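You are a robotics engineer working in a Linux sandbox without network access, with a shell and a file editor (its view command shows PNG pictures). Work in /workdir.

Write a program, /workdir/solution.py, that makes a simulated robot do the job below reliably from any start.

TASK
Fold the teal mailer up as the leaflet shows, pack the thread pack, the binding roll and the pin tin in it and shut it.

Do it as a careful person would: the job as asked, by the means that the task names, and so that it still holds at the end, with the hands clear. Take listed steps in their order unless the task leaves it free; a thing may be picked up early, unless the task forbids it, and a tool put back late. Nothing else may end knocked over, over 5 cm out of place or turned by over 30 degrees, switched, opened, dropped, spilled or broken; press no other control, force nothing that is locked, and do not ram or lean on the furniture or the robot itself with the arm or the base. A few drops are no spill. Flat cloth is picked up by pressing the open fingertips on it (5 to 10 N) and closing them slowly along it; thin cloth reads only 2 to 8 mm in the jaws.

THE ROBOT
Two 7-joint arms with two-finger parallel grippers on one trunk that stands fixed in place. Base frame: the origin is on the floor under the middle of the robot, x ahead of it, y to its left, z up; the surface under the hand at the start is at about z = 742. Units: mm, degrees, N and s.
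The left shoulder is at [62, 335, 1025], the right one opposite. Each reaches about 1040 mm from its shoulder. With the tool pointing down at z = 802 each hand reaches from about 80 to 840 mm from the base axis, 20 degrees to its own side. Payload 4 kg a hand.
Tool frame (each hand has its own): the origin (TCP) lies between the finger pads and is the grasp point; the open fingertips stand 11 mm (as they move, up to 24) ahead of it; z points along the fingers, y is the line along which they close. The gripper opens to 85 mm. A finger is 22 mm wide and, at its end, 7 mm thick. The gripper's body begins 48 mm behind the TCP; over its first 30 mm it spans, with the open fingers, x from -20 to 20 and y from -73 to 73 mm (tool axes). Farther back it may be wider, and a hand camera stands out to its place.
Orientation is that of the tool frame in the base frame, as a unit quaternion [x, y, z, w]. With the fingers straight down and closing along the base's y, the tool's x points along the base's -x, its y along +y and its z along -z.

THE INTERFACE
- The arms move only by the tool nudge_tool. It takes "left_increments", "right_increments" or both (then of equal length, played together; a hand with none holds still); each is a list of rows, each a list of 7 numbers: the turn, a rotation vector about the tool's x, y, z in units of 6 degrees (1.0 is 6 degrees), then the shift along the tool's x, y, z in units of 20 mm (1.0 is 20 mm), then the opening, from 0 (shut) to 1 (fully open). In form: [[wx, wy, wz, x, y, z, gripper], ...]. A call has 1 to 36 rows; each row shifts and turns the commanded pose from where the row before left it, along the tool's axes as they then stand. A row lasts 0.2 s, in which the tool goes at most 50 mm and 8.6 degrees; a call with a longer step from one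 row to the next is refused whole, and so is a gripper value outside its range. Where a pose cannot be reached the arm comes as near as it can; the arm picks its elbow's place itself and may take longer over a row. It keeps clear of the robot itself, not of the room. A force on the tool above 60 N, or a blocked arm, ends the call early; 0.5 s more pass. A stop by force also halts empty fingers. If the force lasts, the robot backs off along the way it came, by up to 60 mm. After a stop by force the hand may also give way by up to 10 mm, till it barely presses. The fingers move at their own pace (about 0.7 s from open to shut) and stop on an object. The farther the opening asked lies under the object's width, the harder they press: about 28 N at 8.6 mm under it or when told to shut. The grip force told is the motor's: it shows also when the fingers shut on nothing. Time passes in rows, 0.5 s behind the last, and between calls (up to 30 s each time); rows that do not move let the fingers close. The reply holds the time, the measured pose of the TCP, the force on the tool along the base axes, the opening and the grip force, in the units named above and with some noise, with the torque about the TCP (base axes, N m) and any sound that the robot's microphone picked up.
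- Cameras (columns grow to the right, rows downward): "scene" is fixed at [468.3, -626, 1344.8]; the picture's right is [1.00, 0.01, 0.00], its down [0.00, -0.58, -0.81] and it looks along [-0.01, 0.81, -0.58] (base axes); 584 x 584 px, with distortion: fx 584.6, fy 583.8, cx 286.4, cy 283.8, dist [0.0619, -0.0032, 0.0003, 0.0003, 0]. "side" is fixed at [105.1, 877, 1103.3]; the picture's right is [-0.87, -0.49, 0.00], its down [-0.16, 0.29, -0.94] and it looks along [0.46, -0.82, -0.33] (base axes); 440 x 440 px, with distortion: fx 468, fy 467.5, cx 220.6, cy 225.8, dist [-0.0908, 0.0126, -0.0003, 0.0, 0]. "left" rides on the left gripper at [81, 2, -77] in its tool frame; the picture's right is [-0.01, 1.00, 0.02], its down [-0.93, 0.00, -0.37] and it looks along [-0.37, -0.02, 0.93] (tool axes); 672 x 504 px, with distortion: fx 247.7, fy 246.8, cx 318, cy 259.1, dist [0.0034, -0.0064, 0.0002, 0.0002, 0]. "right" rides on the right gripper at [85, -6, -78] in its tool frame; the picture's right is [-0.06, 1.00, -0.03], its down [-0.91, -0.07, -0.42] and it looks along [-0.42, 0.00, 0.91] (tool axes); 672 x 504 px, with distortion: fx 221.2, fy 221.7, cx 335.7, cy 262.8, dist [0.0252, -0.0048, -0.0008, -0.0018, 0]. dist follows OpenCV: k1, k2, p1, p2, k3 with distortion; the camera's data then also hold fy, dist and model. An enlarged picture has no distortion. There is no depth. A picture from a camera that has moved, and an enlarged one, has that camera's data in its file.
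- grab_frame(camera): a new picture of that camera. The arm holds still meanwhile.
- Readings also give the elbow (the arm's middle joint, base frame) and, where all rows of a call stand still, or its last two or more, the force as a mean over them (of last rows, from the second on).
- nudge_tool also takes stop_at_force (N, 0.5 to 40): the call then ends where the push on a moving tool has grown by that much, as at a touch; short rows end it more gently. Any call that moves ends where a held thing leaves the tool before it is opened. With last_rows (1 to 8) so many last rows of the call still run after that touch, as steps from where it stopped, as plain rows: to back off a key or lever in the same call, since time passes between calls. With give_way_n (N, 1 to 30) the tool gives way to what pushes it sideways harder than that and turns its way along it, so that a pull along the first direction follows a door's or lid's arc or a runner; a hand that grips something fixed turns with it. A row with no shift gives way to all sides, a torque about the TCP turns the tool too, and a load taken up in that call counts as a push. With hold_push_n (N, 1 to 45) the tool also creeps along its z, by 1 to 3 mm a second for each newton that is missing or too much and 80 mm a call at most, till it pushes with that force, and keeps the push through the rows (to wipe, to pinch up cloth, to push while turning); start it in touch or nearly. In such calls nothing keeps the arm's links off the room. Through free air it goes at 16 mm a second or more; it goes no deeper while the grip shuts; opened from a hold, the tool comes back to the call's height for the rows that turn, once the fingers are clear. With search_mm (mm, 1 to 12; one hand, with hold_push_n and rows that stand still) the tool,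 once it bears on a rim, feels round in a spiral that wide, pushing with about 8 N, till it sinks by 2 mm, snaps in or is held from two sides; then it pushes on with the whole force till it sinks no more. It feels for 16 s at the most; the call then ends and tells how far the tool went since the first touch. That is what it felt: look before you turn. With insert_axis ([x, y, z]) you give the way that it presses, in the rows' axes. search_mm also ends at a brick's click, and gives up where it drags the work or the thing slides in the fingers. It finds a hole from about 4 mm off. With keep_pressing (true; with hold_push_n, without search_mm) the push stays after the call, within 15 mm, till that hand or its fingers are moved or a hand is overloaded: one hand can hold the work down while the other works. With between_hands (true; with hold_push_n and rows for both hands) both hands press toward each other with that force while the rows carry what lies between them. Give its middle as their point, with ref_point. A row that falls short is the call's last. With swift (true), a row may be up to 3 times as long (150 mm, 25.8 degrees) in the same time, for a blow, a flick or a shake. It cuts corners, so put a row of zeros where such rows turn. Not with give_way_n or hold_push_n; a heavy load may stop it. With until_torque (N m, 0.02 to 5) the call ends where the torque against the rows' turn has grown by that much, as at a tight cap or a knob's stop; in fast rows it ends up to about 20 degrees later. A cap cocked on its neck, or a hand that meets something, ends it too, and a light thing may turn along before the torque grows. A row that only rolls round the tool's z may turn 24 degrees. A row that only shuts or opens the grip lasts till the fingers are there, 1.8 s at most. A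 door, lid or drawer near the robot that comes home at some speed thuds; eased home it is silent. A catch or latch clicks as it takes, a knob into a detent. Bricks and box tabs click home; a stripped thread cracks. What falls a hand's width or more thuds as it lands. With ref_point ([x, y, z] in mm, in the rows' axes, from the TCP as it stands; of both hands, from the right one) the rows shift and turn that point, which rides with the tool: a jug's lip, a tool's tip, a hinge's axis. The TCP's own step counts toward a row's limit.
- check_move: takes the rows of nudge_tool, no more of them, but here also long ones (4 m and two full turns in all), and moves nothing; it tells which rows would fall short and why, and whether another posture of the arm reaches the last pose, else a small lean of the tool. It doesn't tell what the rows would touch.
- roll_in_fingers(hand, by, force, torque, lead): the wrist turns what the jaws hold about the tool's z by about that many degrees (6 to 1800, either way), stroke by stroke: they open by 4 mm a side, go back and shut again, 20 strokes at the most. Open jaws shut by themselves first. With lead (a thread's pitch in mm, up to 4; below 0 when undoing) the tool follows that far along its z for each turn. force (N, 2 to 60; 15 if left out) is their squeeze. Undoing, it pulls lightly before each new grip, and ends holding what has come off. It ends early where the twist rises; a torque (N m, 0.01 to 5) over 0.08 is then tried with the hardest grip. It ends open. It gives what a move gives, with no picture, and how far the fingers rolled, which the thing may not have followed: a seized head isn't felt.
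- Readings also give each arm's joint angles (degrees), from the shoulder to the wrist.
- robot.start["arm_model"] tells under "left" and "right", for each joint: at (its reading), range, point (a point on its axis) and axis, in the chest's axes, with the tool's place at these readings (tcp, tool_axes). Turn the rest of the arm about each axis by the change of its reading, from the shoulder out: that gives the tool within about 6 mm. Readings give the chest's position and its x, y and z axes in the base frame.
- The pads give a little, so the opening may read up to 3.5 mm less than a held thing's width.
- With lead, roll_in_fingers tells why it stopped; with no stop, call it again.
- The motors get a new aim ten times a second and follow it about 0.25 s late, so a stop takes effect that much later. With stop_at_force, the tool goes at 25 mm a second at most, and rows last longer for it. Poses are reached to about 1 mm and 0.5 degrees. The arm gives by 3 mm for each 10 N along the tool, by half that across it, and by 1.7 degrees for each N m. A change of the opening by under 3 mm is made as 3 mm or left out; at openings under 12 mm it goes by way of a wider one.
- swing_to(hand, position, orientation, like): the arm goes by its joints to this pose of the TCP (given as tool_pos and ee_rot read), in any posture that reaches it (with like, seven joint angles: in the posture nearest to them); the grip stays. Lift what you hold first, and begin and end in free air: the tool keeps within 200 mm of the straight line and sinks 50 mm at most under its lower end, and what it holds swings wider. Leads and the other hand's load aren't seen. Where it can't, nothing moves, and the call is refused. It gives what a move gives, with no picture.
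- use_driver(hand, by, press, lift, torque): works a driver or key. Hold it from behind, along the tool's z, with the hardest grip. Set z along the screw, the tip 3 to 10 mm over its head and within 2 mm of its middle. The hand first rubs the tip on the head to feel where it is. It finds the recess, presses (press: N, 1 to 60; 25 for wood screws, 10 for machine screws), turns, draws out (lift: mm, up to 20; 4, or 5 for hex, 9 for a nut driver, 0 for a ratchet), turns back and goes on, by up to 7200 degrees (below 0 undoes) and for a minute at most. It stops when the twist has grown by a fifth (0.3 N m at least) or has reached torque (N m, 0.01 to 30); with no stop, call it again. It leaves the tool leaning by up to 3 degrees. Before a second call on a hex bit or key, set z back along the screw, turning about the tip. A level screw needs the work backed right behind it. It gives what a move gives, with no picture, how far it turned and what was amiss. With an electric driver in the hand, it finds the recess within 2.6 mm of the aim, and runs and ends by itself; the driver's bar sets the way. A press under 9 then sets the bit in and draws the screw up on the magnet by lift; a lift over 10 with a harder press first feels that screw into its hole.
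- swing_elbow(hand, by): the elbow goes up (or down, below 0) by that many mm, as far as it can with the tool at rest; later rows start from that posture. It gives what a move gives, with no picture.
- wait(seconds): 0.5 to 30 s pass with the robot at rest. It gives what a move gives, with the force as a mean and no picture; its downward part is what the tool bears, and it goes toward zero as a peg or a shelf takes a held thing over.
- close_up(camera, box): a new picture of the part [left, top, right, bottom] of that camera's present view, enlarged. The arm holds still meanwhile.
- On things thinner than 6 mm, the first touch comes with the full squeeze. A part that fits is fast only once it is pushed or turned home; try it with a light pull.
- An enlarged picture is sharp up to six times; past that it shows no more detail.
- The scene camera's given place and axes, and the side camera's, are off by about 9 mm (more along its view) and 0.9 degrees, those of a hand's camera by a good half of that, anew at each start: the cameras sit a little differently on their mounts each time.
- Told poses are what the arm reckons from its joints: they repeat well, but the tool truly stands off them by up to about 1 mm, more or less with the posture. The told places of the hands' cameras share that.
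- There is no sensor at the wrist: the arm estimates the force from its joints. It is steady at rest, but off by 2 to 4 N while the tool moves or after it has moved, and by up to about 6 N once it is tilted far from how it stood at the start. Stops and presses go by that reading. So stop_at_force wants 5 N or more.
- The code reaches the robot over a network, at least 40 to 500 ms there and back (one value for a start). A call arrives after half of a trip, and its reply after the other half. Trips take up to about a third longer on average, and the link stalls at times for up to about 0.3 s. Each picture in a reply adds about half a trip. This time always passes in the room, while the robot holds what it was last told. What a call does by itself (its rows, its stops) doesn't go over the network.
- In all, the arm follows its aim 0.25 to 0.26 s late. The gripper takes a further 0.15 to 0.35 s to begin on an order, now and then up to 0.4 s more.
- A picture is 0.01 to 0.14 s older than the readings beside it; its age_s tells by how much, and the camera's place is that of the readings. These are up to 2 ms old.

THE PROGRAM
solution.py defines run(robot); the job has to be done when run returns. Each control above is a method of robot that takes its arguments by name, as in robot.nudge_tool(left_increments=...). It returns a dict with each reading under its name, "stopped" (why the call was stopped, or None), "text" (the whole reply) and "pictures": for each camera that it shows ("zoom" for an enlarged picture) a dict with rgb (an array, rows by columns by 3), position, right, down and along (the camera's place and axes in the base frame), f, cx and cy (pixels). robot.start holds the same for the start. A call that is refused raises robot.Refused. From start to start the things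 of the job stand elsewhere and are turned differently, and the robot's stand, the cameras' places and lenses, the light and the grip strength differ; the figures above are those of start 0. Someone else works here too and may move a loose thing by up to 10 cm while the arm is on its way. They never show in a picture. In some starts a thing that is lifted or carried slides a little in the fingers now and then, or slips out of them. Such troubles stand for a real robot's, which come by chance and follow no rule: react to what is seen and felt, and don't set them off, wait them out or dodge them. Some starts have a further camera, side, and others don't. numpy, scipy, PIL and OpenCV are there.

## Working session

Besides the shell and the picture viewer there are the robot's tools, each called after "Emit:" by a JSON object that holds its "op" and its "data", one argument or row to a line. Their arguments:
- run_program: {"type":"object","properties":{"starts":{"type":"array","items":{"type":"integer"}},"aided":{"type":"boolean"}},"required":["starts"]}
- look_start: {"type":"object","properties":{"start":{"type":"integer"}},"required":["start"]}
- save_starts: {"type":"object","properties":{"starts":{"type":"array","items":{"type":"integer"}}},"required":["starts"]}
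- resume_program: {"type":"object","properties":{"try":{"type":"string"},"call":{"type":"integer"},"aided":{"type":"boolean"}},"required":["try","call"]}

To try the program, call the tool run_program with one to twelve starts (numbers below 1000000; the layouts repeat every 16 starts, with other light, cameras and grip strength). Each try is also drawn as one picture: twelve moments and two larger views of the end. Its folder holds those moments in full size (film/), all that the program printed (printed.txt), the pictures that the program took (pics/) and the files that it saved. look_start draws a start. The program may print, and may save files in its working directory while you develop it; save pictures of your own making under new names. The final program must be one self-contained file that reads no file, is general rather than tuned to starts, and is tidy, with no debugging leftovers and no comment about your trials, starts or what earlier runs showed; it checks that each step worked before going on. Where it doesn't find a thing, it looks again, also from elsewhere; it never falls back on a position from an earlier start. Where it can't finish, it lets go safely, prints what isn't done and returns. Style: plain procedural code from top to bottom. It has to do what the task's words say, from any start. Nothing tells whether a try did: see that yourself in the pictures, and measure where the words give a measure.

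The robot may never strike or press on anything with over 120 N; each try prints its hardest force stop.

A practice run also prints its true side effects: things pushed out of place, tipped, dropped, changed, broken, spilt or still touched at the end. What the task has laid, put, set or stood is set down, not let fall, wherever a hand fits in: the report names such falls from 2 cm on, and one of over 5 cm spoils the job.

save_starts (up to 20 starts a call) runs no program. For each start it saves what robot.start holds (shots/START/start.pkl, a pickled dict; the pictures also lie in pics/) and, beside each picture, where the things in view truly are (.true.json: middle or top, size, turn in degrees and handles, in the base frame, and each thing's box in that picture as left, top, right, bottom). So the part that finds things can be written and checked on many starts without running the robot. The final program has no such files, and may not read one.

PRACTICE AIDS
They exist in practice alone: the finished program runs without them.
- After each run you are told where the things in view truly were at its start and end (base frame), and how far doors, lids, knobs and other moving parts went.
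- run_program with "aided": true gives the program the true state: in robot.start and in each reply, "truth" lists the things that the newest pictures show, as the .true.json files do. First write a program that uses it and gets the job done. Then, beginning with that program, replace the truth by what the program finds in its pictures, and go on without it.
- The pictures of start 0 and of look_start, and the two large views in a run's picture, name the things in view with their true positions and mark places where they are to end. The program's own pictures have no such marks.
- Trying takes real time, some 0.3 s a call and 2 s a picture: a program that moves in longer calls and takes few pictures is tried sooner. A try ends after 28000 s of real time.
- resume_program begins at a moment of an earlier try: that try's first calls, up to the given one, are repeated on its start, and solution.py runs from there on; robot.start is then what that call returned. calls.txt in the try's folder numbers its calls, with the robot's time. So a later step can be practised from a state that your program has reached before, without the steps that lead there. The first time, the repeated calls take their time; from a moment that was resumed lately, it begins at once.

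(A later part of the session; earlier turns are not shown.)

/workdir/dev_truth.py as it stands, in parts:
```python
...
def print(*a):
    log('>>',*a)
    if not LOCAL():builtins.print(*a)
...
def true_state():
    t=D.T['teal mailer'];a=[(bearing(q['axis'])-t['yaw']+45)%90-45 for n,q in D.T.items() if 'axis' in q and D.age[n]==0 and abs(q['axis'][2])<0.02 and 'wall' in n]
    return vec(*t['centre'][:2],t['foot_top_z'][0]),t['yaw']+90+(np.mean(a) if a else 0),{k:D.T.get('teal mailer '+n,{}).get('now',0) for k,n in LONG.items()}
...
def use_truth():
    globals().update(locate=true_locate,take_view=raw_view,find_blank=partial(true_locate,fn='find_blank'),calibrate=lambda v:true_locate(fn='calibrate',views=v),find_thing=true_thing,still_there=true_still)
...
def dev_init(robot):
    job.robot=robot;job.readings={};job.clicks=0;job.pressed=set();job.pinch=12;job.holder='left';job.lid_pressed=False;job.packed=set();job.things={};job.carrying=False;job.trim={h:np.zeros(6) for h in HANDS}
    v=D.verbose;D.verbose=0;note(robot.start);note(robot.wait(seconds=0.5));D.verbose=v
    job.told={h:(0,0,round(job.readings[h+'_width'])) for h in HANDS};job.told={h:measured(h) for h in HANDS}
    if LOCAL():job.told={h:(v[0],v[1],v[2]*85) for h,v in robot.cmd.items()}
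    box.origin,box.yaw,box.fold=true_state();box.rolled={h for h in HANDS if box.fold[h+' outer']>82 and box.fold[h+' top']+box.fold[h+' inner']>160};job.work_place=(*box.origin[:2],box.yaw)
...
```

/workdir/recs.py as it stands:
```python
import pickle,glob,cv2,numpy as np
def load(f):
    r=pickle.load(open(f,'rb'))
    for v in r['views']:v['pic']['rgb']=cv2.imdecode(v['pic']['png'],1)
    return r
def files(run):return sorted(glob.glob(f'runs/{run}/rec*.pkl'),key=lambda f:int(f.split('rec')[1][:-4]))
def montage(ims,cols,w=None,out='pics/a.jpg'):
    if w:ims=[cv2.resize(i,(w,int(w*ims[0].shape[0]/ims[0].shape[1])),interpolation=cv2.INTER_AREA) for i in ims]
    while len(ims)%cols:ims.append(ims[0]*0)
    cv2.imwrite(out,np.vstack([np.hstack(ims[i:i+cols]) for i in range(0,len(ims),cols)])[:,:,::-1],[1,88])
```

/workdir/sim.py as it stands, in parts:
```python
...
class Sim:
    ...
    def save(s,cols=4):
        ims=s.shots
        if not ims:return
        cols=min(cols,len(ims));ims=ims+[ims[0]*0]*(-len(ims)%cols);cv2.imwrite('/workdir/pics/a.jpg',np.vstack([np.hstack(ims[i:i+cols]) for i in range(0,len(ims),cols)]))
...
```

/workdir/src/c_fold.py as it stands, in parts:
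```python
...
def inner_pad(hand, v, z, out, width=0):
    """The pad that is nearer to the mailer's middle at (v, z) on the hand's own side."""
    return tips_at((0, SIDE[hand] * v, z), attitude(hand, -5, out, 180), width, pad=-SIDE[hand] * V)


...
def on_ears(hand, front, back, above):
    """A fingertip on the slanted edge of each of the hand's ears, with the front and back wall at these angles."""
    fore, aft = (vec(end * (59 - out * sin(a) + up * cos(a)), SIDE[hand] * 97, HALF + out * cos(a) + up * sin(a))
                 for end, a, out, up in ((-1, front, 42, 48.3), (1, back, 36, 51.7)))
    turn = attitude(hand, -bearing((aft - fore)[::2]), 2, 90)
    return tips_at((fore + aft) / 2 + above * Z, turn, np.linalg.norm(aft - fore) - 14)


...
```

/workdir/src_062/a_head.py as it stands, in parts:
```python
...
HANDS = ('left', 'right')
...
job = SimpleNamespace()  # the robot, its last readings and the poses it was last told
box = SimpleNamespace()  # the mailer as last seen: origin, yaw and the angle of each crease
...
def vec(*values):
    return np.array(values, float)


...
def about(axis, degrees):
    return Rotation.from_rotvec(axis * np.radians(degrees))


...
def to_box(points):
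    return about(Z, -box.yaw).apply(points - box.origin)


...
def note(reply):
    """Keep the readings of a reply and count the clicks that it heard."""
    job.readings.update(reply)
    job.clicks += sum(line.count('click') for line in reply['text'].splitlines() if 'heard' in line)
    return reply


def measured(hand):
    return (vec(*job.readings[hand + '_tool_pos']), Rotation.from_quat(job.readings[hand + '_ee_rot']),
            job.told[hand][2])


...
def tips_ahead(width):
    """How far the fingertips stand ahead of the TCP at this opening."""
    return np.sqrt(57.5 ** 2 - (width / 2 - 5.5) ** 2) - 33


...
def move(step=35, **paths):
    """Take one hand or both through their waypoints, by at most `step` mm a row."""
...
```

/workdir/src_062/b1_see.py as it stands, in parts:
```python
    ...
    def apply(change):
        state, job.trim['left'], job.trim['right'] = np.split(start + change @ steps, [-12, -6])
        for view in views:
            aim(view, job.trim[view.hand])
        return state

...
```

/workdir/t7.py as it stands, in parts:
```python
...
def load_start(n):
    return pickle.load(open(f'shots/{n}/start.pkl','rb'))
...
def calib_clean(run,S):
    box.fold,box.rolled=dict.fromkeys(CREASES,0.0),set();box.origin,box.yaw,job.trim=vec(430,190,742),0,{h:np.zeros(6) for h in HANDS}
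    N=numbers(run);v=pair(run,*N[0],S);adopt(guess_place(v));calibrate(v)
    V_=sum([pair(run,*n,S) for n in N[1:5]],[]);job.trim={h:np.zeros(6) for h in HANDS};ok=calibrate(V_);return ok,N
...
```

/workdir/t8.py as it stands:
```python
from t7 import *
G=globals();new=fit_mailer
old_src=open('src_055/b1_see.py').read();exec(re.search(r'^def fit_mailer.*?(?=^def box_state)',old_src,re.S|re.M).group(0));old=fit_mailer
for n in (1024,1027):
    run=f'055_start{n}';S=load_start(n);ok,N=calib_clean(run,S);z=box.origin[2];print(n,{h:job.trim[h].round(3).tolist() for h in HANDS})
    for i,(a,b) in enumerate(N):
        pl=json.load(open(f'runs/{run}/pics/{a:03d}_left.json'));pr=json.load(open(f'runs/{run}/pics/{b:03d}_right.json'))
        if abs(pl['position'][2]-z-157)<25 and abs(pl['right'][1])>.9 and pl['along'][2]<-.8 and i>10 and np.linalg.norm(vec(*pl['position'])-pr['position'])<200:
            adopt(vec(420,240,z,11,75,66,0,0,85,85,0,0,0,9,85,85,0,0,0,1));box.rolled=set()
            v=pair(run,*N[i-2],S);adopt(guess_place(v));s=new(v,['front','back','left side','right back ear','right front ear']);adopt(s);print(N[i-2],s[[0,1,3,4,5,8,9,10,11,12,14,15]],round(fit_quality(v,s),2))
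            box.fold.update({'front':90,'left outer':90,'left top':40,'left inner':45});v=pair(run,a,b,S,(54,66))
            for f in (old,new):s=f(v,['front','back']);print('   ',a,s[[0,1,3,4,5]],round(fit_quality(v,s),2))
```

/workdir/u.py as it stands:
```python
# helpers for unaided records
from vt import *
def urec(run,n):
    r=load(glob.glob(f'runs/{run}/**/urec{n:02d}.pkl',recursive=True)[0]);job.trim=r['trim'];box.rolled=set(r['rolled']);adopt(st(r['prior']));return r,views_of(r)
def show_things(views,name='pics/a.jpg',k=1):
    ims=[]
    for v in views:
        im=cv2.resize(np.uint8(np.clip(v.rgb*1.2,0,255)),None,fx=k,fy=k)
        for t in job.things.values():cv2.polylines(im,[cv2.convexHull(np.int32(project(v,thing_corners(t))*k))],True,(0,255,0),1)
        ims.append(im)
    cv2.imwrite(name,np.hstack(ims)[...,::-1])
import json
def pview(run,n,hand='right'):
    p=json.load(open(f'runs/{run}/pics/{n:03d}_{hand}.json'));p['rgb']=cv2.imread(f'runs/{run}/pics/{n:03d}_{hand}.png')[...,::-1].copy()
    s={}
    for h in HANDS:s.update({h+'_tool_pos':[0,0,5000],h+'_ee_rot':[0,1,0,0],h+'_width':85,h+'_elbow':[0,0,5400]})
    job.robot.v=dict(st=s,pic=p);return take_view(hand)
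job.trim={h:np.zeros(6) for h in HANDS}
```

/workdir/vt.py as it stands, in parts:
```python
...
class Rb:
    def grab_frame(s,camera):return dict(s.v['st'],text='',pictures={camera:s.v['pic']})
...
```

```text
truly, parts that move: teal mailer back wall turns from 90 (shut) to 0 (open) degrees: -0 at the start, -0 to 141.3 on the way, 90.9 at the end; teal mailer left outer wall turns from 90 (shut) to 0 (open) degrees: -0 at the start, -0 to 90.4 on the way, 89.6 at the end; teal mailer left back ear turns from 90 (shut) to 0 (open) degrees: 0 at the start, -6.4 to 167.6 on the way, 89.5 at the end; teal mailer front wall turns from 90 (shut) to 0 (open) degrees: 0 at the start, 0 to 142.5 on the way, 89.3 at the end; teal mailer lid turns from 90 (shut) to 0 (open) degrees: -0 at the start, -2.2 to 91.4 on the way, 91.4 at the end; teal mailer left wall top turns from 90 (shut) to 0 (open) degrees: 0 at the start, 0 to 94.6 on the way, 81.5 at the end; teal mailer right back ear turns from 90 (shut) to 0 (open) degrees: 0 at the start, -6.4 to 168.1 on the way, 89.5 at the end; teal mailer right outer wall turns from 90 (shut) to 0 (open) degrees: -0 at the start, -0 to 90.4 on the way, 89.6 at the end
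The mailer is folded, packed and shut.

start 2015: the program ran to its end; ended at 731 s after 447 calls; force stops 0; side effects: none; picture: runs/062_start2015/film.png
truly, at the start (base frame, mm): teal mailer middle [457.0, 170.0, 744.0], turned -66.0 degrees; thread pack middle [405.0, -175.0, 761.0], turned -93.0 degrees; teal mailer inside top [460.0, 172.0, 746.0], turned -66.0 degrees; binding roll middle [396.0, -93.0, 762.0], turned 36.0 degrees; pin tin middle [373.0, -267.0, 756.0], turned 144.0 degrees; teal mailer left lid wing middle [573.0, 342.0, 744.0], turned to 0.0 degrees (shut 90.0, open 0.0); teal mailer left back ear middle [486.0, 317.0, 744.0], turned to 0.0 degrees (shut 90.0, open 0.0); teal mailer lid middle [617.0, 243.0, 744.0], turned to -0.0 degrees (shut 90.0, open 0.0); teal mailer back wall middle [538.0, 207.0, 744.0], turned to -0.0 degrees (shut 90.0, open 0.0); teal mailer tuck flap middle [693.0, 277.0, 744.0], turned to -0.0 degrees (shut 90.0, open 0.0); teal mailer left outer wall middle [404.0, 287.0, 744.0], turned to -0.0 degrees (shut 90.0, open 0.0); teal mailer left wall top middle [391.0, 317.0, 744.0], turned to 0.0 degrees (shut 90.0, open 0.0); teal mailer right lid wing middle [663.0, 144.0, 744.0], turned to 0.0 degrees (shut 90.0, open 0.0); teal mailer left inner wall middle [377.0, 346.0, 744.0], turned to 0.0 degrees (shut 90.0, open 0.0); teal mailer right back ear middle [586.0, 96.0, 744.0], turned to 0.0 degrees (shut 90.0, open 0.0); order tray middle [392.0, -186.0, 748.0], turned 3.0 degrees
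truly, at the end (base frame, mm): teal mailer middle [438.0, 221.0, 744.0], turned -78.0 degrees; thread pack middle [432.0, 274.0, 760.0], turned 12.0 degrees; teal mailer inside top [442.0, 221.0, 746.0], turned -78.0 degrees; binding roll middle [431.0, 217.0, 761.0], turned 3.0 degrees; pin tin middle [454.0, 166.0, 755.0], turned -169.0 degrees; teal mailer left wall top middle [419.0, 314.0, 804.0], turned to 83.8 degrees (shut 90.0, open 0.0); teal mailer right wall top middle [458.0, 127.0, 804.0], turned to 84.6 degrees (shut 90.0, open 0.0); teal mailer right front ear middle [425.0, 121.0, 773.0], turned to 89.5 degrees (shut 90.0, open 0.0); teal mailer left outer wall middle [418.0, 317.0, 774.0], turned to 89.6 degrees (shut 90.0, open 0.0); teal mailer left back ear middle [450.0, 320.0, 772.0], turned to 89.5 degrees (shut 90.0, open 0.0); teal mailer right outer wall middle [458.0, 124.0, 774.0], turned to 89.6 degrees (shut 90.0, open 0.0); teal mailer left inner wall middle [419.0, 310.0, 775.0], turned to 95.4 degrees (shut 90.0, open 0.0); teal mailer left lid wing middle [420.0, 306.0, 779.0], turned to 90.5 degrees (shut 90.0, open 0.0); teal mailer right inner wall middle [457.0, 131.0, 775.0], turned to 94.6 degrees (shut 90.0, open 0.0); teal mailer right lid wing middle [456.0, 136.0, 779.0], turned to 92.1 degrees (shut 90.0, open 0.0); teal mailer left front ear middle [386.0, 307.0, 773.0], turned to 89.5 degrees (shut 90.0, open 0.0)
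truly, parts that move: teal mailer left lid wing turns from 90 (shut) to 0 (open) degrees: 0 at the start, 0 to 172 on the way, 90.5 at the end; teal mailer left back ear turns from 90 (shut) to 0 (open) degrees: 0 at the start, -6.7 to 169.2 on the way, 89.5 at the end; teal mailer lid turns from 90 (shut) to 0 (open) degrees: -0 at the start, -1.6 to 91.1 on the way, 91.1 at the end; teal mailer back wall turns from 90 (shut) to 0 (open) degrees: -0 at the start, -0 to 141.6 on the way, 91.2 at the end; teal mailer tuck flap turns from 90 (shut) to 0 (open) degrees: -0 at the start, -1.9 to 110.1 on the way, 88.4 at the end; teal mailer left outer wall turns from 90 (shut) to 0 (open) degrees: -0 at the start, -0 to 90.5 on the way, 89.6 at the end; teal mailer left wall top turns from 90 (shut) to 0 (open) degrees: 0 at the start, 0 to 98.1 on the way, 83.8 at the end; teal mailer right lid wing turns from 90 (shut) to 0 (open) degrees: 0 at the start, -0.2 to 168.6 on the way, 92.1 at the end
Trying again: the pin tin is not in the jaws
The mailer is folded, packed and shut.
```

```bash
cd /workdir; for s in 2004 2012; do ls runs/062_start$s/pics | grep png | tr '\n' ' ' | sed 's/.png//g;s/_right/r/g;s/_left/l/g' | cut -c200-; echo; done; awk '{printf "%s:%s:%s ", $1,$2,substr($4,1,1) substr($4,7,1)} NR%15==0{print ""}' runs/062_start2004/calls.txt | sed -n 25,32p; echo; awk '{printf "%s:%s:%s ", $1,$2,substr($4,1,1) substr($4,7,1)} NR%15==0{print ""}' runs/062_start2012/calls.txt | sed -n 11,16p
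```

```text
167r 174l 175r 180l 181r 194l 195r 199l 200r 213l 214r 219l 220r 231l 232r 254l 255r 265l 266r 271l 272r 292l 293r 306l 307r 311l 312r 319l 320r 325r 327r 329r 331r 340r 342r 346l 347r 350r 352r 354r 356r 365r 367r 371l 372r 375r 378r 380r 382r 391r 393r 399l 400r 405l 406r 416l 417r 422l 423r 433l 434r 438l 439r 450l 451r 455l 456r 467l 468r 472l 473r 485l 486r 490l 491r 502l 503r 507l 508r 523l 524r 528l 529r 544l 545r 549l 550r 565l 566r 570l 571r 585l 586r 

158r 171l 172r 177l 178r 190l 191r 196l 197r 208l 209r 232l 233r 237l 238r 247l 248r 270l 271r 276l 277r 285l 286r 307l 308r 313l 314r 321l 322r 344l 345r 349l 350r 357l 358r 379l 380r 

361:600.2:nt 362:602.5:nt 363:603.9:nt 364:605.7:nt 365:607.2:nt 366:609.0:nt 367:610.1:nt 368:612.4:nt 369:613.2:nt 370:613.2:gr 371:613.5:gr 372:615.7:nt 373:617.6:nt 374:620.6:nt 375:620.6:gr 
376:620.9:gr 377:623.9:nt 378:626.2:nt 379:627.6:nt 380:629.4:nt 381:630.9:nt 382:632.6:nt 383:633.9:nt 384:635.5:nt 385:636.3:nt 386:636.3:gr 387:636.6:gr 388:638.3:nt 389:640.2:nt 390:643.2:nt 
391:643.2:gr 392:643.4:gr 393:646.0:nt 394:648.4:nt 395:649.7:nt 396:651.2:nt 397:652.8:nt 398:654.4:nt 399:655.6:nt 400:657.1:nt 401:657.9:nt 402:657.9:gr 403:658.2:gr 404:659.8:nt 405:661.7:nt 
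406:664.5:nt 407:664.5:gr 408:664.7:gr 409:667.2:nt 410:669.6:nt 411:671.0:nt 412:672.5:nt 413:674.0:nt 414:675.8:nt 415:677.0:nt 416:679.2:nt 417:680.0:nt 418:681.5:nt 419:681.6:gr 420:681.8:gr 
421:683.3:nt 422:687.5:nt 423:688.2:nt 424:688.3:gr 425:688.6:gr 426:692.6:se 427:694.4:nt 428:697.1:nt 429:703.7:nt 430:705.5:nt 431:706.6:nt 432:710.0:nt 433:712.7:nt 434:715.0:se 435:716.5:nt 
436:716.6:gr 437:717.0:gr 438:718.7:nt 439:722.9:nt 440:723.6:nt 441:723.7:gr 442:723.9:gr 443:727.8:nt 444:732.8:nt 445:734.8:nt 446:735.7:nt 447:738.0:nt 448:740.6:nt 449:742.9:nt 450:743.7:nt 
451:745.0:se 452:745.0:gr 453:745.4:gr 454:747.2:nt 455:751.4:nt 456:752.1:nt 457:752.2:gr 458:752.5:gr 459:756.5:se 460:760.1:nt 461:761.6:nt 462:763.3:nt 463:764.9:nt 464:766.0:nt 465:767.2:nt 
466:768.7:nt 467:775.4:st 468:780.2:st 469:782.5:nt 470:783.7:se 471:785.7:se 472:785.8:gr 473:786.1:gr 474:787.9:nt 475:792.0:nt 476:792.8:nt 477:792.8:gr 478:793.1:gr 479:796.9:se 480:800.5:nt 

151:303.9:nt 152:307.0:nt 153:309.1:nt 154:310.2:nt 155:313.5:nt 156:315.2:nt 157:315.4:gr 158:315.9:gr 159:318.2:nt 160:320.4:nt 161:323.5:nt 162:323.7:gr 163:324.2:gr 164:329.0:nt 165:330.6:nt 
166:331.9:nt 167:333.5:nt 168:337.4:nt 169:338.6:nt 170:340.5:nt 171:341.6:nt 172:343.0:nt 173:343.3:gr 174:343.9:gr 175:346.4:nt 176:347.4:nt 177:349.7:nt 178:351.3:nt 179:352.5:nt 180:354.6:nt 
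181:355.9:nt 182:357.6:nt 183:359.8:nt 184:360.8:nt 185:362.6:nt 186:363.7:nt 187:365.9:nt 188:367.0:nt 189:368.7:nt 190:371.7:st 191:375.9:st 192:378.4:nt 193:379.7:se 194:382.6:se 195:382.8:gr 
196:383.3:gr 197:386.2:nt 198:388.9:nt 199:392.8:nt 200:393.0:gr 201:393.6:gr 202:397.6:nt 203:398.6:nt 204:401.7:nt 205:402.8:nt 206:405.6:nt 207:406.7:nt 208:408.1:nt 209:408.3:gr 210:408.9:gr 
211:411.6:nt 212:412.6:nt 213:414.9:nt 214:417.3:nt 215:419.1:nt 216:421.2:nt 217:422.5:nt 218:429.1:nt 219:430.2:nt 220:431.2:nt 221:432.9:nt 222:434.6:nt 223:435.9:nt 224:437.5:nt 225:440.5:st 
226:444.7:st 227:446.6:nt 228:447.8:se 229:450.9:se 230:451.2:gr 231:451.8:gr 232:453.9:nt 233:456.1:nt 234:457.0:nt 235:460.3:nt 236:460.6:gr 237:461.2:gr 238:465.3:nt 239:469.2:nt 240:470.3:nt 
```

Emit:
{"op": "save_starts", "data": {
  "starts": [2004,2012,2015]
}}

```text
shots/2004: start.pkl, pics/000_scene.true.json, pics/000_right.true.json, pics/000_left.true.json, pics/000_side.true.json
shots/2012: start.pkl, pics/000_scene.true.json, pics/000_right.true.json, pics/000_left.true.json, pics/000_side.true.json
shots/2015: start.pkl, pics/000_scene.true.json, pics/000_right.true.json, pics/000_left.true.json, pics/000_side.true.json
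```

View /workdir/runs/062_start2004/film.png

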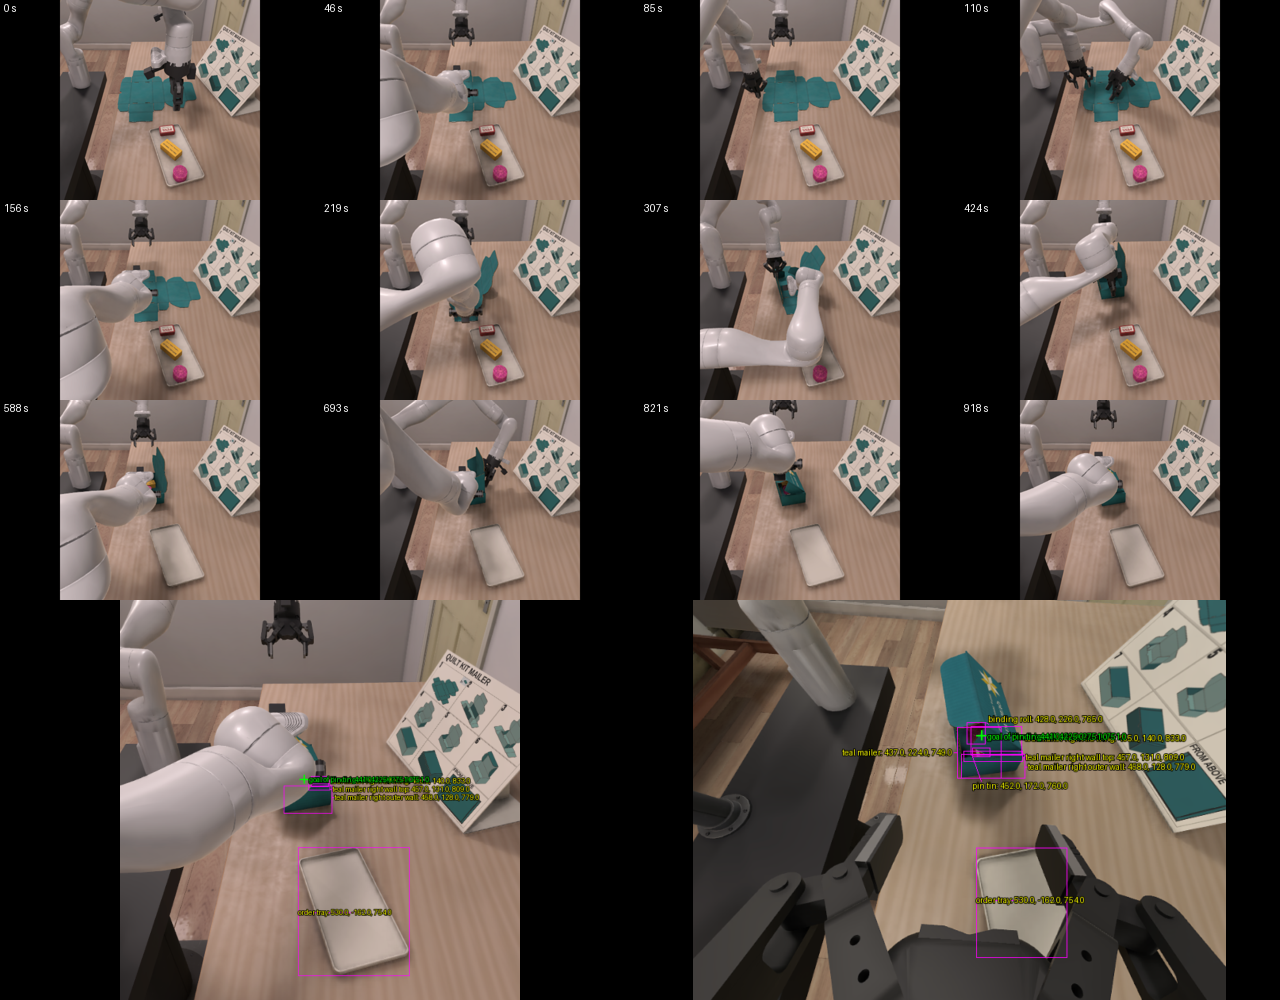

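```bash
cd /workdir && sed -i 's/for n in (1024,1027)/for n in map(int,sys.argv[1:])/; s/055_start{n}/062_start{n}/; s/for f in (old,new)/for f in (new,)/' t8.py && python3 t8.py 2012 2004; python3 - <<'EOF'
import json,glob,numpy as np
P={}
for f in glob.glob('runs/0[456]*/pics/000_scene.json')+glob.glob('shots/*/pics/000_scene.json'):
    n=int(f.split('/')[1].split('start')[-1]);P[n]=np.round(json.load(open(f))['position']).astype(int).tolist()
for l in range(16):print(l,[(n,P[n]) for n in sorted(P) if n%16==l][-3:])
EOF
python3 -c "
from PIL import Image
d='runs/062_start2012/pics/'
n=['190_left','191_right','208_left','209_right']
W=Image.new('RGB',(1344,1008))
for i,x in enumerate(n): W.paste(Image.open(d+x+'.png'),(i%2*672,i//2*504))
W.save('pics/a.jpg',quality=88)"
```

```text
2012 {'left': [0.977, 4.182, -0.646, 0.7, 0.138, 0.343], 'right': [1.683, 6.139, -2.945, -0.238, -0.261, -0.104]}
(190, 191) [415.5 256.   10.8  74.3  62.1  87.4  87.3  -2.3   2.1   3.4  89.9  88.8] 0.93
    208 [416.6 252.3  11.1  80.7  62.5] 0.75
(232, 233) [409.3 278.5  10.8  73.6  72.   87.   87.8  51.6  12.4 100.2  69.3  69. ] 0.86
    247 [411.7 276.6  11.1  81.8  69.8] 0.85
(270, 271) [411.5 260.6  11.8  74.   70.7  88.7  89.2  52.7  21.9  77.2  69.   68.6] 0.83
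    285 [414.7 256.9  12.   79.4  68.8] 0.62
(307, 308) [414.8 241.2  12.1  73.8  68.3  88.7  88.7  52.8  20.6  78.5  69.4  68.9] 0.83
    321 [417.7 239.   12.1  82.   67.5] 0.87
(344, 345) [419.8 214.5  14.   74.1  67.7  88.2  87.9  51.   64.9  42.7  69.7  69.3] 0.83
    357 [421.9 210.8  14.7  75.7  67.1] 0.76
2004 {'left': [-2.561, -7.088, 0.697, 0.336, 0.593, 0.214], 'right': [-1.977, -1.604, -0.22, -0.056, 0.255, -0.182]}
(213, 214) [433.7 278.6  10.5  72.6  59.9  87.5  86.1   0.2  -0.1   0.3  85.1  89.3] 0.94
    231 [436.7 274.5  10.6  81.4  61.2] 0.9
0 [(208, [26, 672, 1412]), (1024, [274, -1137, 1908]), (2000, [485, -915, 1543])]
1 [(161, [282, 753, 1438]), (209, [440, 639, 1607]), (1009, [133, -867, 1551])]
2 [(194, [610, -657, 1402]), (1010, [393, -606, 1433]), (2002, [958, -347, 1604])]
3 [(195, [128, 1023, 1498]), (1027, [372, 659, 1477]), (2003, [92, -446, 1599])]
4 [(196, [268, -638, 1896]), (1028, [-289, 941, 2073]), (2004, [458, -652, 1403])]
5 [(133, [124, -211, 1588]), (197, [492, 812, 1427]), (1029, [546, 855, 1368])]
6 [(166, [223, 769, 1432]), (198, [-115, -374, 1881]), (2006, [259, 805, 1398])]
7 [(7, [48, 729, 1405]), (167, [369, -648, 1370]), (1015, [160, 754, 1441])]
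8 [(168, [219, 730, 1459]), (1016, [316, 711, 1517]), (2008, [49, -301, 1553])]
9 [(9, [372, 664, 1443]), (169, [205, -733, 1325]), (1017, [1, -444, 1504])]
10 [(170, [76, 554, 1513]), (1018, [106, -342, 1562]), (2010, [367, 725, 1478])]
11 [(139, [233, 789, 1822]), (203, [47, -464, 1536]), (2011, [-26, -398, 1534])]
12 [(140, [769, -359, 1551]), (204, [403, -840, 1667]), (2012, [380, -636, 1345])]
13 [(205, [-525, 702, 1545]), (1021, [720, 884, 1421]), (2013, [953, -265, 1683])]
14 [(142, [238, 659, 1389]), (206, [128, -762, 1415]), (1022, [55, -377, 1592])]
15 [(175, [405, 708, 1589]), (207, [-445, 1084, 1892]), (2015, [-132, 332, 1588])]
```

View /workdir/pics/a.jpg

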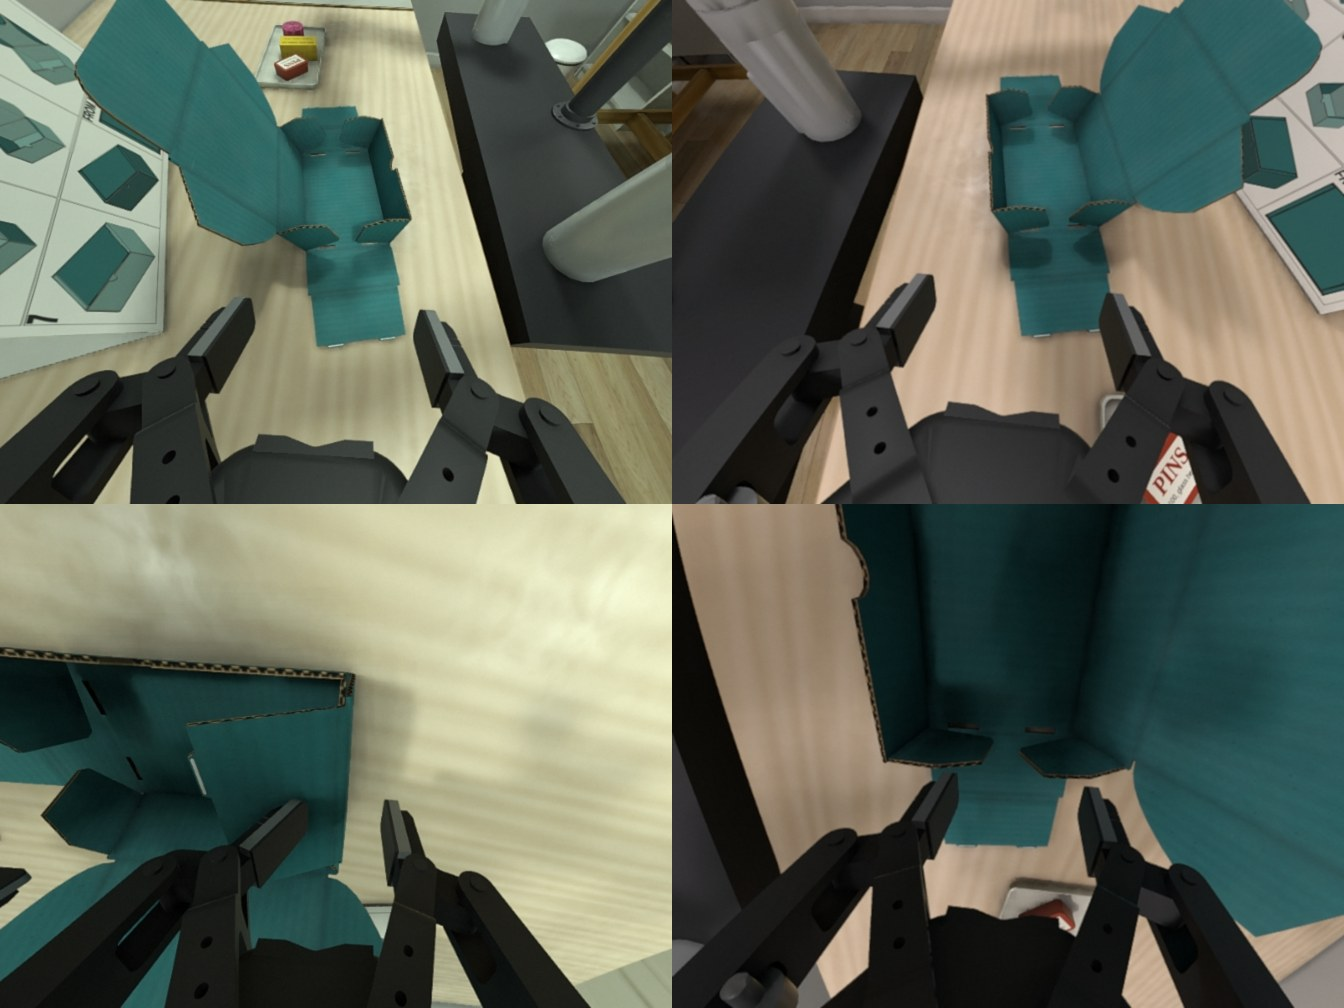

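```bash
cd /workdir && python3 - <<'EOF'
from t7 import *
for n in (2012,2004):
    ok,N=calib_clean(f'062_start{n}',load_start(n));print(box.origin)
EOF
cat > dev_t.py <<'EOF'
def look():
    for c in ('left','right'):note(job.robot.grab_frame(camera=c))
    o,y,f=true_state();R=job.readings;tb=lambda p:about(Z,-y).apply(p-o)
    log('LOOK',o,round(y,1),{SHORT[k]:round(float(v)) for k,v in f.items() if v>3})
    for h in HANDS:t=measured(h);log('   ',h,'tips',tb(t[0]+t[1].apply(Z*tips_ahead(R[h+'_width']))),'w',R[h+'_width'],'g',R[h+'_finger_force'],'f',about(Z,-y).apply(R[h+'_contact_force']))
def t(robot):
    use_truth();dev_init(robot);log([l for l in robot.start['text'].split('\n') if 'stopped' in l]);look()
EOF
./mk 't(robot)' dev_t.py
```

```text
[370.4 193.9 745.9]
[394.7 230.6 747. ]
```

Emit:
{"op": "resume_program", "data": {
  "try": "062_start2012",
  "call": 178,
  "aided": true
}}

```text
start 2012: the program ran to its end; ended at 353 s after 3 calls; force stops 0; side effects: kit right front ear is still touched; kit right back ear is still touched; kit left inner is still touched; kit right dust is still touched; picture: runs/064_start2012/film.png
truly, at the start (base frame, mm): teal mailer middle [370.0, 194.0, 748.0], turned -83.0 degrees; thread pack middle [542.0, -142.0, 764.0], turned 8.0 degrees; teal mailer inside top [374.0, 194.0, 749.0], turned -83.0 degrees; binding roll middle [564.0, -206.0, 764.0], turned 162.0 degrees; pin tin middle [548.0, -74.0, 759.0], turned 48.0 degrees; teal mailer lid middle [544.0, 214.0, 748.0], turned to -0.0 degrees (shut 90.0, open 0.0); teal mailer back wall middle [458.0, 204.0, 748.0], turned to -0.0 degrees (shut 90.0, open 0.0); teal mailer right lid wing middle [558.0, 106.0, 748.0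], turned to 0.0 degrees (shut 90.0, open 0.0); teal mailer right back ear middle [471.0, 84.0, 748.0], turned to 0.0 degrees (shut 90.0, open 0.0); teal mailer tuck flap middle [627.0, 224.0, 748.0], turned to -0.0 degrees (shut 90.0, open 0.0); teal mailer left lid wing middle [533.0, 322.0, 748.0], turned to 0.0 degrees (shut 90.0, open 0.0); teal mailer left back ear middle [443.0, 324.0, 748.0], turned to 0.0 degrees (shut 90.0, open 0.0); teal mailer right outer wall middle [385.0, 67.0, 748.0], turned to -0.0 degrees (shut 90.0, open 0.0); teal mailer left outer wall middle [355.0, 321.0, 748.0], turned to -0.0 degrees (shut 90.0, open 0.0); teal mailer right wall top middle [388.0, 34.0, 748.0], turned to 0.0 degrees (shut 90.0, open 0.0); mailer leaflet middle [771.0, 315.0, 879.0], turned -69.0 degrees
truly, at the end (base frame, mm): teal mailer middle [416.0, 252.0, 748.0], turned -79.0 degrees; thread pack middle [542.0, -142.0, 764.0], turned 8.0 degrees; teal mailer inside top [420.0, 253.0, 749.0], turned -79.0 degrees; binding roll middle [564.0, -206.0, 764.0], turned 162.0 degrees; pin tin middle [548.0, -74.0, 759.0], turned 48.0 degrees; teal mailer left wall top middle [397.0, 347.0, 806.0], turned to 98.4 degrees (shut 90.0, open 0.0); teal mailer left inner wall middle [402.0, 324.0, 784.0], turned to 41.1 degrees (shut 90.0, open 0.0); teal mailer left outer wall middle [397.0, 349.0, 778.0], turned to 88.9 degrees (shut 90.0, open 0.0); teal mailer left back ear middle [430.0, 352.0, 777.0], turned to 89.4 degrees (shut 90.0, open 0.0); teal mailer left front ear middle [363.0, 339.0, 778.0], turned to 89.4 degrees (shut 90.0, open 0.0); teal mailer right back ear middle [467.0, 165.0, 777.0], turned to 88.1 degrees (shut 90.0, open 0.0); teal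 mailer right front ear middle [401.0, 151.0, 778.0], turned to 86.7 degrees (shut 90.0, open 0.0); teal mailer right lid wing middle [499.0, 158.0, 865.0], turned to -0.0 degrees (shut 90.0, open 0.0); teal mailer right outer wall middle [441.0, 127.0, 748.0], turned to 0.7 degrees (shut 90.0, open 0.0); teal mailer left lid wing middle [454.0, 370.0, 866.0], turned to 9.1 degrees (shut 90.0, open 0.0); teal mailer right wall top middle [447.0, 95.0, 749.0], turned to 0.8 degrees (shut 90.0, open 0.0)
truly, parts that move: teal mailer lid turns from 90 (shut) to 0 (open) degrees: -0 at the start, -0.8 to 7.3 on the way, -0.8 at the end; teal mailer back wall turns from 90 (shut) to 0 (open) degrees: -0 at the start, -0 to 141.5 on the way, 63.2 at the end; teal mailer right lid wing turns from 90 (shut) to 0 (open) degrees: 0 at the start, 0 to 1.2 on the way, -0 at the end; teal mailer right back ear turns from 90 (shut) to 0 (open) degrees: 0 at the start, -6.5 to 167.9 on the way, 88.1 at the end; teal mailer tuck flap turns from 90 (shut) to 0 (open) degrees: -0 at the start, -0 to -0 on the way, 0 at the end; teal mailer left lid wing turns from 90 (shut) to 0 (open) degrees: 0 at the start, 0 to 10.7 on the way, 9.1 at the end; teal mailer left back ear turns from 90 (shut) to 0 (open) degrees: 0 at the start, -6.6 to 168.9 on the way, 89.4 at the end; teal mailer right outer wall turns from 90 (shut) to 0 (open) degrees: -0 at the start, -0 to 5.8 on the way, 0.7 at the end
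```

```bash
cd /workdir && cat > pk <<'EOF'
#!/bin/bash
# pk [n]: log of last run + its last n hand pictures -> pics/a.jpg
d=runs/$(ls runs | tail -1); cut -c1-${W:-190} $d/log.txt
python3 -c "
from recs import *
F=[f for f in sorted(glob.glob('$d/pics/*.png')) if 'left' in f or 'right' in f][-${1:-2}:]
if F:montage([cv2.imread(f)[...,::-1] for f in F],2,${2:-600})"
EOF
chmod +x pk; ./pk
```

```text
[]
LOOK [416. 252. 746.] 11.0 {'F': 87, 'B': 88, 'lfe': 89, 'lbe': 89, 'lo': 89, 'lt': 98, 'li': 41, 'lw': 9, 'rfe': 87, 'rbe': 88}
    left tips [ 2.7 85.6 36.7] w 46.0 g 2.1 f [-2.5 -2.9  3.8]
    right tips [  5.9 -95.   51. ] w 32.8 g 0.0 f [-2.5 -1.3  4.5]
```

View /workdir/pics/a.jpg

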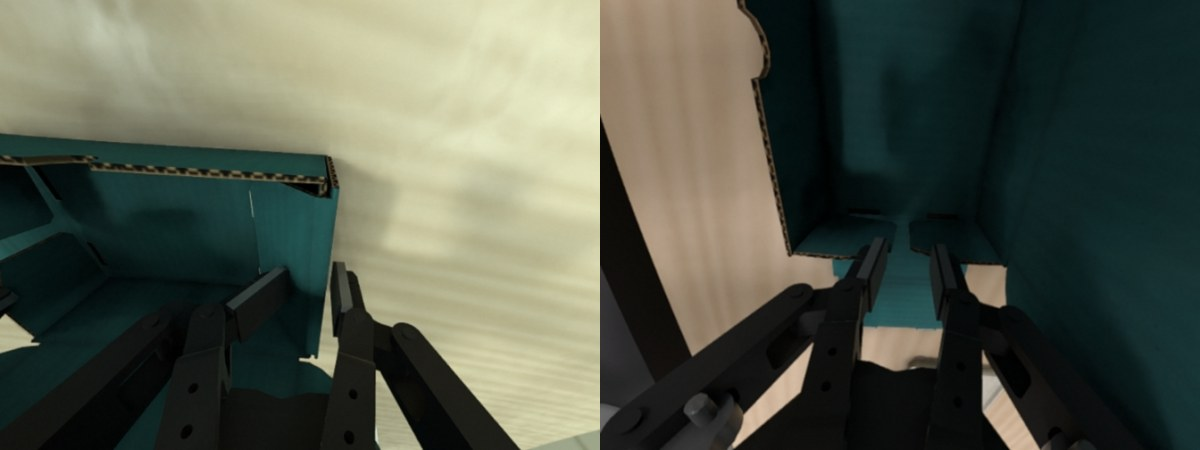

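```bash
cd /workdir && cat >> dev_t.py <<'EOF'
def t(robot):
    use_truth();w=robot.wait;job.robot=robot
    class R:
        def __getattr__(s,k):return (lambda **kw:robot.start) if k=='wait' else getattr(robot,k)
    dev_init(R());job.robot=robot
    box.origin,box.yaw=vec(416.6,252.3,745.9),11.1;hand='left'
    job.told=dict(left=inner_pad(hand,66,35,0,43),right=on_ears('right',86.5,86,-8))
    n0=note
    def n1(r):
        r=n0(r)
        if not r.get('pictures'):D.hands=HANDS;R=job.readings;log('  call',R['clock'],*[f"{to_box(measured(h)[0]+measured(h)[1].apply(Z*tips_ahead(R[h+'_width'])))} w{R[h+'_width']} g{R[h+'_finger_force']} f{R[h+'_contact_force']}" for h in HANDS])
        return r
    globals().update(note=n1)
    move(**{hand: [inner_pad(hand, 66, 25, 0, 38), inner_pad(hand, 67, 16, 0, 34)]})
    move(**{hand: [inner_pad(hand, 100 - width, z, out, width) for width, z, out in
                   ((30, 13, 0), (27, 12, 0), (24, 12, 1), (21, 12, 2), (18, 12, 4), (15, 12.5, 4), (10.5, 14, 2))]})
    look()
EOF
./mk 't(robot)' dev_t.py
```

```text
(no output)
```

Emit:
{"op": "resume_program", "data": {
  "try": "062_start2012",
  "call": 178,
  "aided": true
}}

```text
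start 2012: the program ran to its end; ended at 355 s after 4 calls; force stops 0; side effects: kit right front ear is still touched; kit right back ear is still touched; kit left side is still touched; kit left inner is still touched; kit right dust is still touched; picture: runs/065_start2012/film.png
truly, at the start (base frame, mm): teal mailer middle [370.0, 194.0, 748.0], turned -83.0 degrees; thread pack middle [542.0, -142.0, 764.0], turned 8.0 degrees; teal mailer inside top [374.0, 194.0, 749.0], turned -83.0 degrees; binding roll middle [564.0, -206.0, 764.0], turned 162.0 degrees; pin tin middle [548.0, -74.0, 759.0], turned 48.0 degrees; teal mailer lid middle [544.0, 214.0, 748.0], turned to -0.0 degrees (shut 90.0, open 0.0); teal mailer back wall middle [458.0, 204.0, 748.0], turned to -0.0 degrees (shut 90.0, open 0.0); teal mailer right lid wing middle [558.0, 106.0, 748.0], turned to 0.0 degrees (shut 90.0, open 0.0); teal mailer right back ear middle [471.0, 84.0, 748.0], turned to 0.0 degrees (shut 90.0, open 0.0); teal mailer tuck flap middle [627.0, 224.0, 748.0], turned to -0.0 degrees (shut 90.0, open 0.0); teal mailer left lid wing middle [533.0, 322.0, 748.0], turned to 0.0 degrees (shut 90.0, open 0.0); teal mailer left back ear middle [443.0, 324.0, 748.0], turned to 0.0 degrees (shut 90.0, open 0.0); teal mailer right outer wall middle [385.0, 67.0, 748.0], turned to -0.0 degrees (shut 90.0, open 0.0); teal mailer left outer wall middle [355.0, 321.0, 748.0], turned to -0.0 degrees (shut 90.0, open 0.0); teal mailer right wall top middle [388.0, 34.0, 748.0], turned to 0.0 degrees (shut 90.0, open 0.0); mailer leaflet middle [771.0, 315.0, 879.0], turned -69.0 degrees
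truly, at the end (base frame, mm): teal mailer middle [414.0, 259.0, 748.0], turned -79.0 degrees; thread pack middle [542.0, -142.0, 764.0], turned 8.0 degrees; teal mailer inside top [418.0, 260.0, 749.0], turned -79.0 degrees; binding roll middle [564.0, -206.0, 764.0], turned 162.0 degrees; pin tin middle [548.0, -74.0, 759.0], turned 48.0 degrees; teal mailer left inner wall middle [399.0, 340.0, 779.0], turned to 62.8 degrees (shut 90.0, open 0.0); teal mailer left outer wall middle [396.0, 357.0, 778.0], turned to 89.0 degrees (shut 90.0, open 0.0); teal mailer left wall top middle [396.0, 354.0, 806.0], turned to 97.8 degrees (shut 90.0, open 0.0); teal mailer left front ear middle [362.0, 347.0, 778.0], turned to 89.4 degrees (shut 90.0, open 0.0); teal mailer right back ear middle [466.0, 168.0, 777.0], turned to 78.9 degrees (shut 90.0, open 0.0); teal mailer right front ear middle [398.0, 155.0, 778.0], turned to 79.1 degrees (shut 90.0, open 0.0); teal mailer right lid wing middle [497.0, 164.0, 865.0], turned to -0.7 degrees (shut 90.0, open 0.0); teal mailer right outer wall middle [438.0, 134.0, 748.0], turned to 0.7 degrees (shut 90.0, open 0.0); teal mailer right wall top middle [444.0, 101.0, 749.0], turned to 0.8 degrees (shut 90.0, open 0.0); teal mailer left lid wing middle [453.0, 377.0, 866.0], turned to 9.1 degrees (shut 90.0, open 0.0); teal mailer back wall middle [473.0, 271.0, 778.0], turned to 88.4 degrees (shut 90.0, open 0.0)
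truly, parts that move: teal mailer lid turns from 90 (shut) to 0 (open) degrees: -0 at the start, -0 to -0 on the way, -0 at the end; teal mailer back wall turns from 90 (shut) to 0 (open) degrees: -0 at the start, -0 to 88.4 on the way, 88.4 at the end; teal mailer right lid wing turns from 90 (shut) to 0 (open) degrees: 0 at the start, -0.7 to 0 on the way, -0.7 at the end; teal mailer right back ear turns from 90 (shut) to 0 (open) degrees: 0 at the start, 0 to 88.1 on the way, 78.9 at the end; teal mailer tuck flap turns from 90 (shut) to 0 (open) degrees: -0 at the start, -0 to -0 on the way, -0 at the end; teal mailer left lid wing turns from 90 (shut) to 0 (open) degrees: 0 at the start, 0 to 9.1 on the way, 9.1 at the end; teal mailer left back ear turns from 90 (shut) to 0 (open) degrees: 0 at the start, 0 to 89.5 on the way, 89.4 at the end; teal mailer right outer wall turns from 90 (shut) to 0 (open) degrees: -0 at the start, -0 to 0.7 on the way, 0.7 at the end
```

```bash
cd /workdir && ./pk
```

```text
  call 352.5 [ 3.5 83.5 24.4] w43.1 g18.2 f[-4.6, 0.2, 20.3] [  4.9 -95.2  51.2] w32.8 g0.0 f[-2.1, -1.9, 4.6]
t t352 | F=87 B=88 lfe=89 lbe=90 lo=89 lt=98 li=63 lw=9 rfe=87 rbe=88 x=416 y=252 yaw=11
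  call 354.6 [ 3.9 89.8 22. ] w45.1 g22.6 f[1.7, -8.7, 13.1] [  4.1 -94.3  51.3] w32.3 g0.0 f[-3.2, -1.3, 5.0]
t t355 | rfe=79 rbe=79 x=414 y=259
LOOK [414. 259. 746.] 11.0 {'F': 87, 'B': 88, 'lfe': 89, 'lbe': 89, 'lo': 89, 'lt': 98, 'li': 63, 'lw': 9, 'rfe': 79, 'rbe': 79}
    left tips [ 5.  82.7 21.9] w 45.1 g 22.6 f [ 0.  -8.9 13.1]
    right tips [   5.6 -101.4   51.2] w 32.3 g 0.0 f [-3.4 -0.7  5. ]
```

View /workdir/pics/a.jpg

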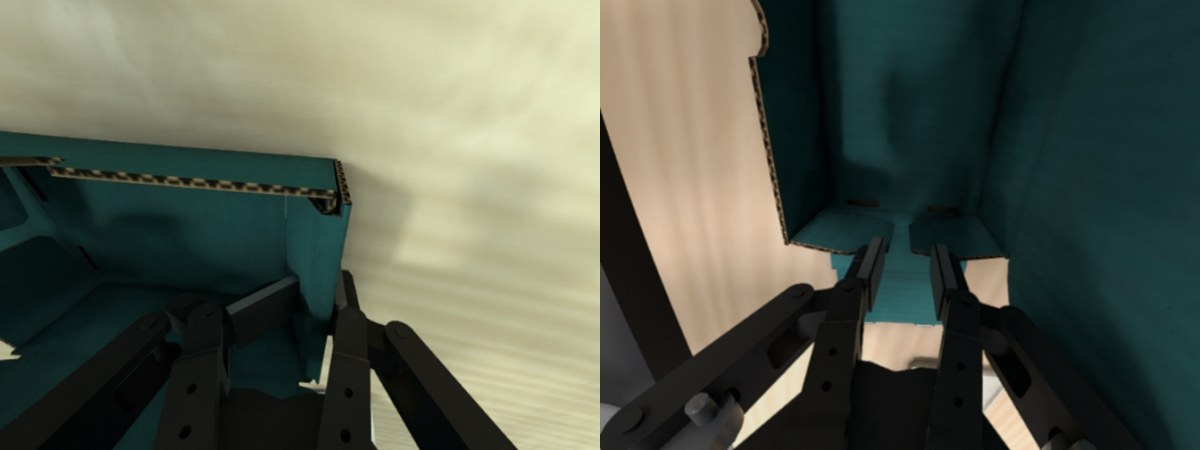

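```bash
cd /workdir; grep -hE "^roll_inner_w" runs/04[78]_start*/log.txt | cut -c14-90 | awk '{$1="";print}' | paste -sd';' | fold -w 200 | head -24
```

```text
 l[-2,87,36] f[-1,-1,1] w43 | lt=94; l[-3,83,16] f[1,-3,1] w34 | lt=98 li=52; l[-2,93,14] f[-1,-5,-1] w16 | lt=73 li=100; r[0,-87,38] f[2,-1,2] w43 | rt=99 ri=32; r[-0,-84,18] f[-1,-1,2] w35 | ri=50; 
r[-0,-93,16] f[-1,1,1] w20 | rt=82 ri=86 y=211; l[-1,87,35] f[1,-0,3] w44 | lo=88 lt=96; l[-0,83,16] f[1,0,4] w35 | li=53; l[-1,95,13] f[-1,-1,0] w10 | lt=71 li=109; r[0,-86,34] f[-1,1,3] w43 | rt=99 
ri=36 y=213; r[-1,-84,15] f[1,1,2] w34 | ri=52; r[-0,-95,13] f[-0,1,1] w14 | rt=70 ri=104; l[-1,87,35] f[0,-0,1] w43 | lt=98 li=38; l[-1,83,16] f[0,1,0] w34 | li=53; l[-1,93,14] f[-0,-2,0] w14 | lt=71
 li=104; r[0,-86,37] f[-1,-1,5] w43 | rt=100 ri=31; r[0,-84,18] f[0,-2,4] w35 | ri=50; r[1,-94,14] f[0,0,1] w16 | rt=73 ri=99; l[-1,87,36] f[-0,-1,1] w44 | lt=94; l[-1,83,16] f[2,-2,1] w34 | lt=98 li=
53; l[-1,93,13] f[1,-4,2] w17 | lt=74 li=97 y=217; r[0,-87,37] f[1,-0,5] w43 | rt=99 ri=32; r[-0,-84,17] f[0,2,4] w34 | ri=52; r[-0,-93,16] f[1,4,3] w19 | rt=79 ri=89 y=211; l[-1,85,36] f[0,2,1] w43 |
 lbe=90 lt=98 li=36; l[-1,83,17] f[0,1,2] w34 | li=52; l[-0,93,14] f[0,-0,2] w13 | lt=70 li=105; r[0,-85,36] f[-1,2,3] w44 | rt=100 ri=31; r[0,-83,16] f[-2,-1,4] w33 | ri=52; r[0,-93,14] f[-0,1,3] w17
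 | rt=75 ri=97 y=255; l[0,87,36] f[1,0,2] w44 | lt=99; l[-1,83,17] f[1,0,3] w34 | li=51; l[0,93,14] f[1,-3,-0] w14 | lt=71 li=103; r[-1,-86,36] f[-1,-2,5] w44 | rt=99 ri=32; r[0,-83,16] f[-0,-1,3] w34
 | ri=51; r[-0,-94,14] f[1,-1,-0] w14 | rt=70 ri=104
```

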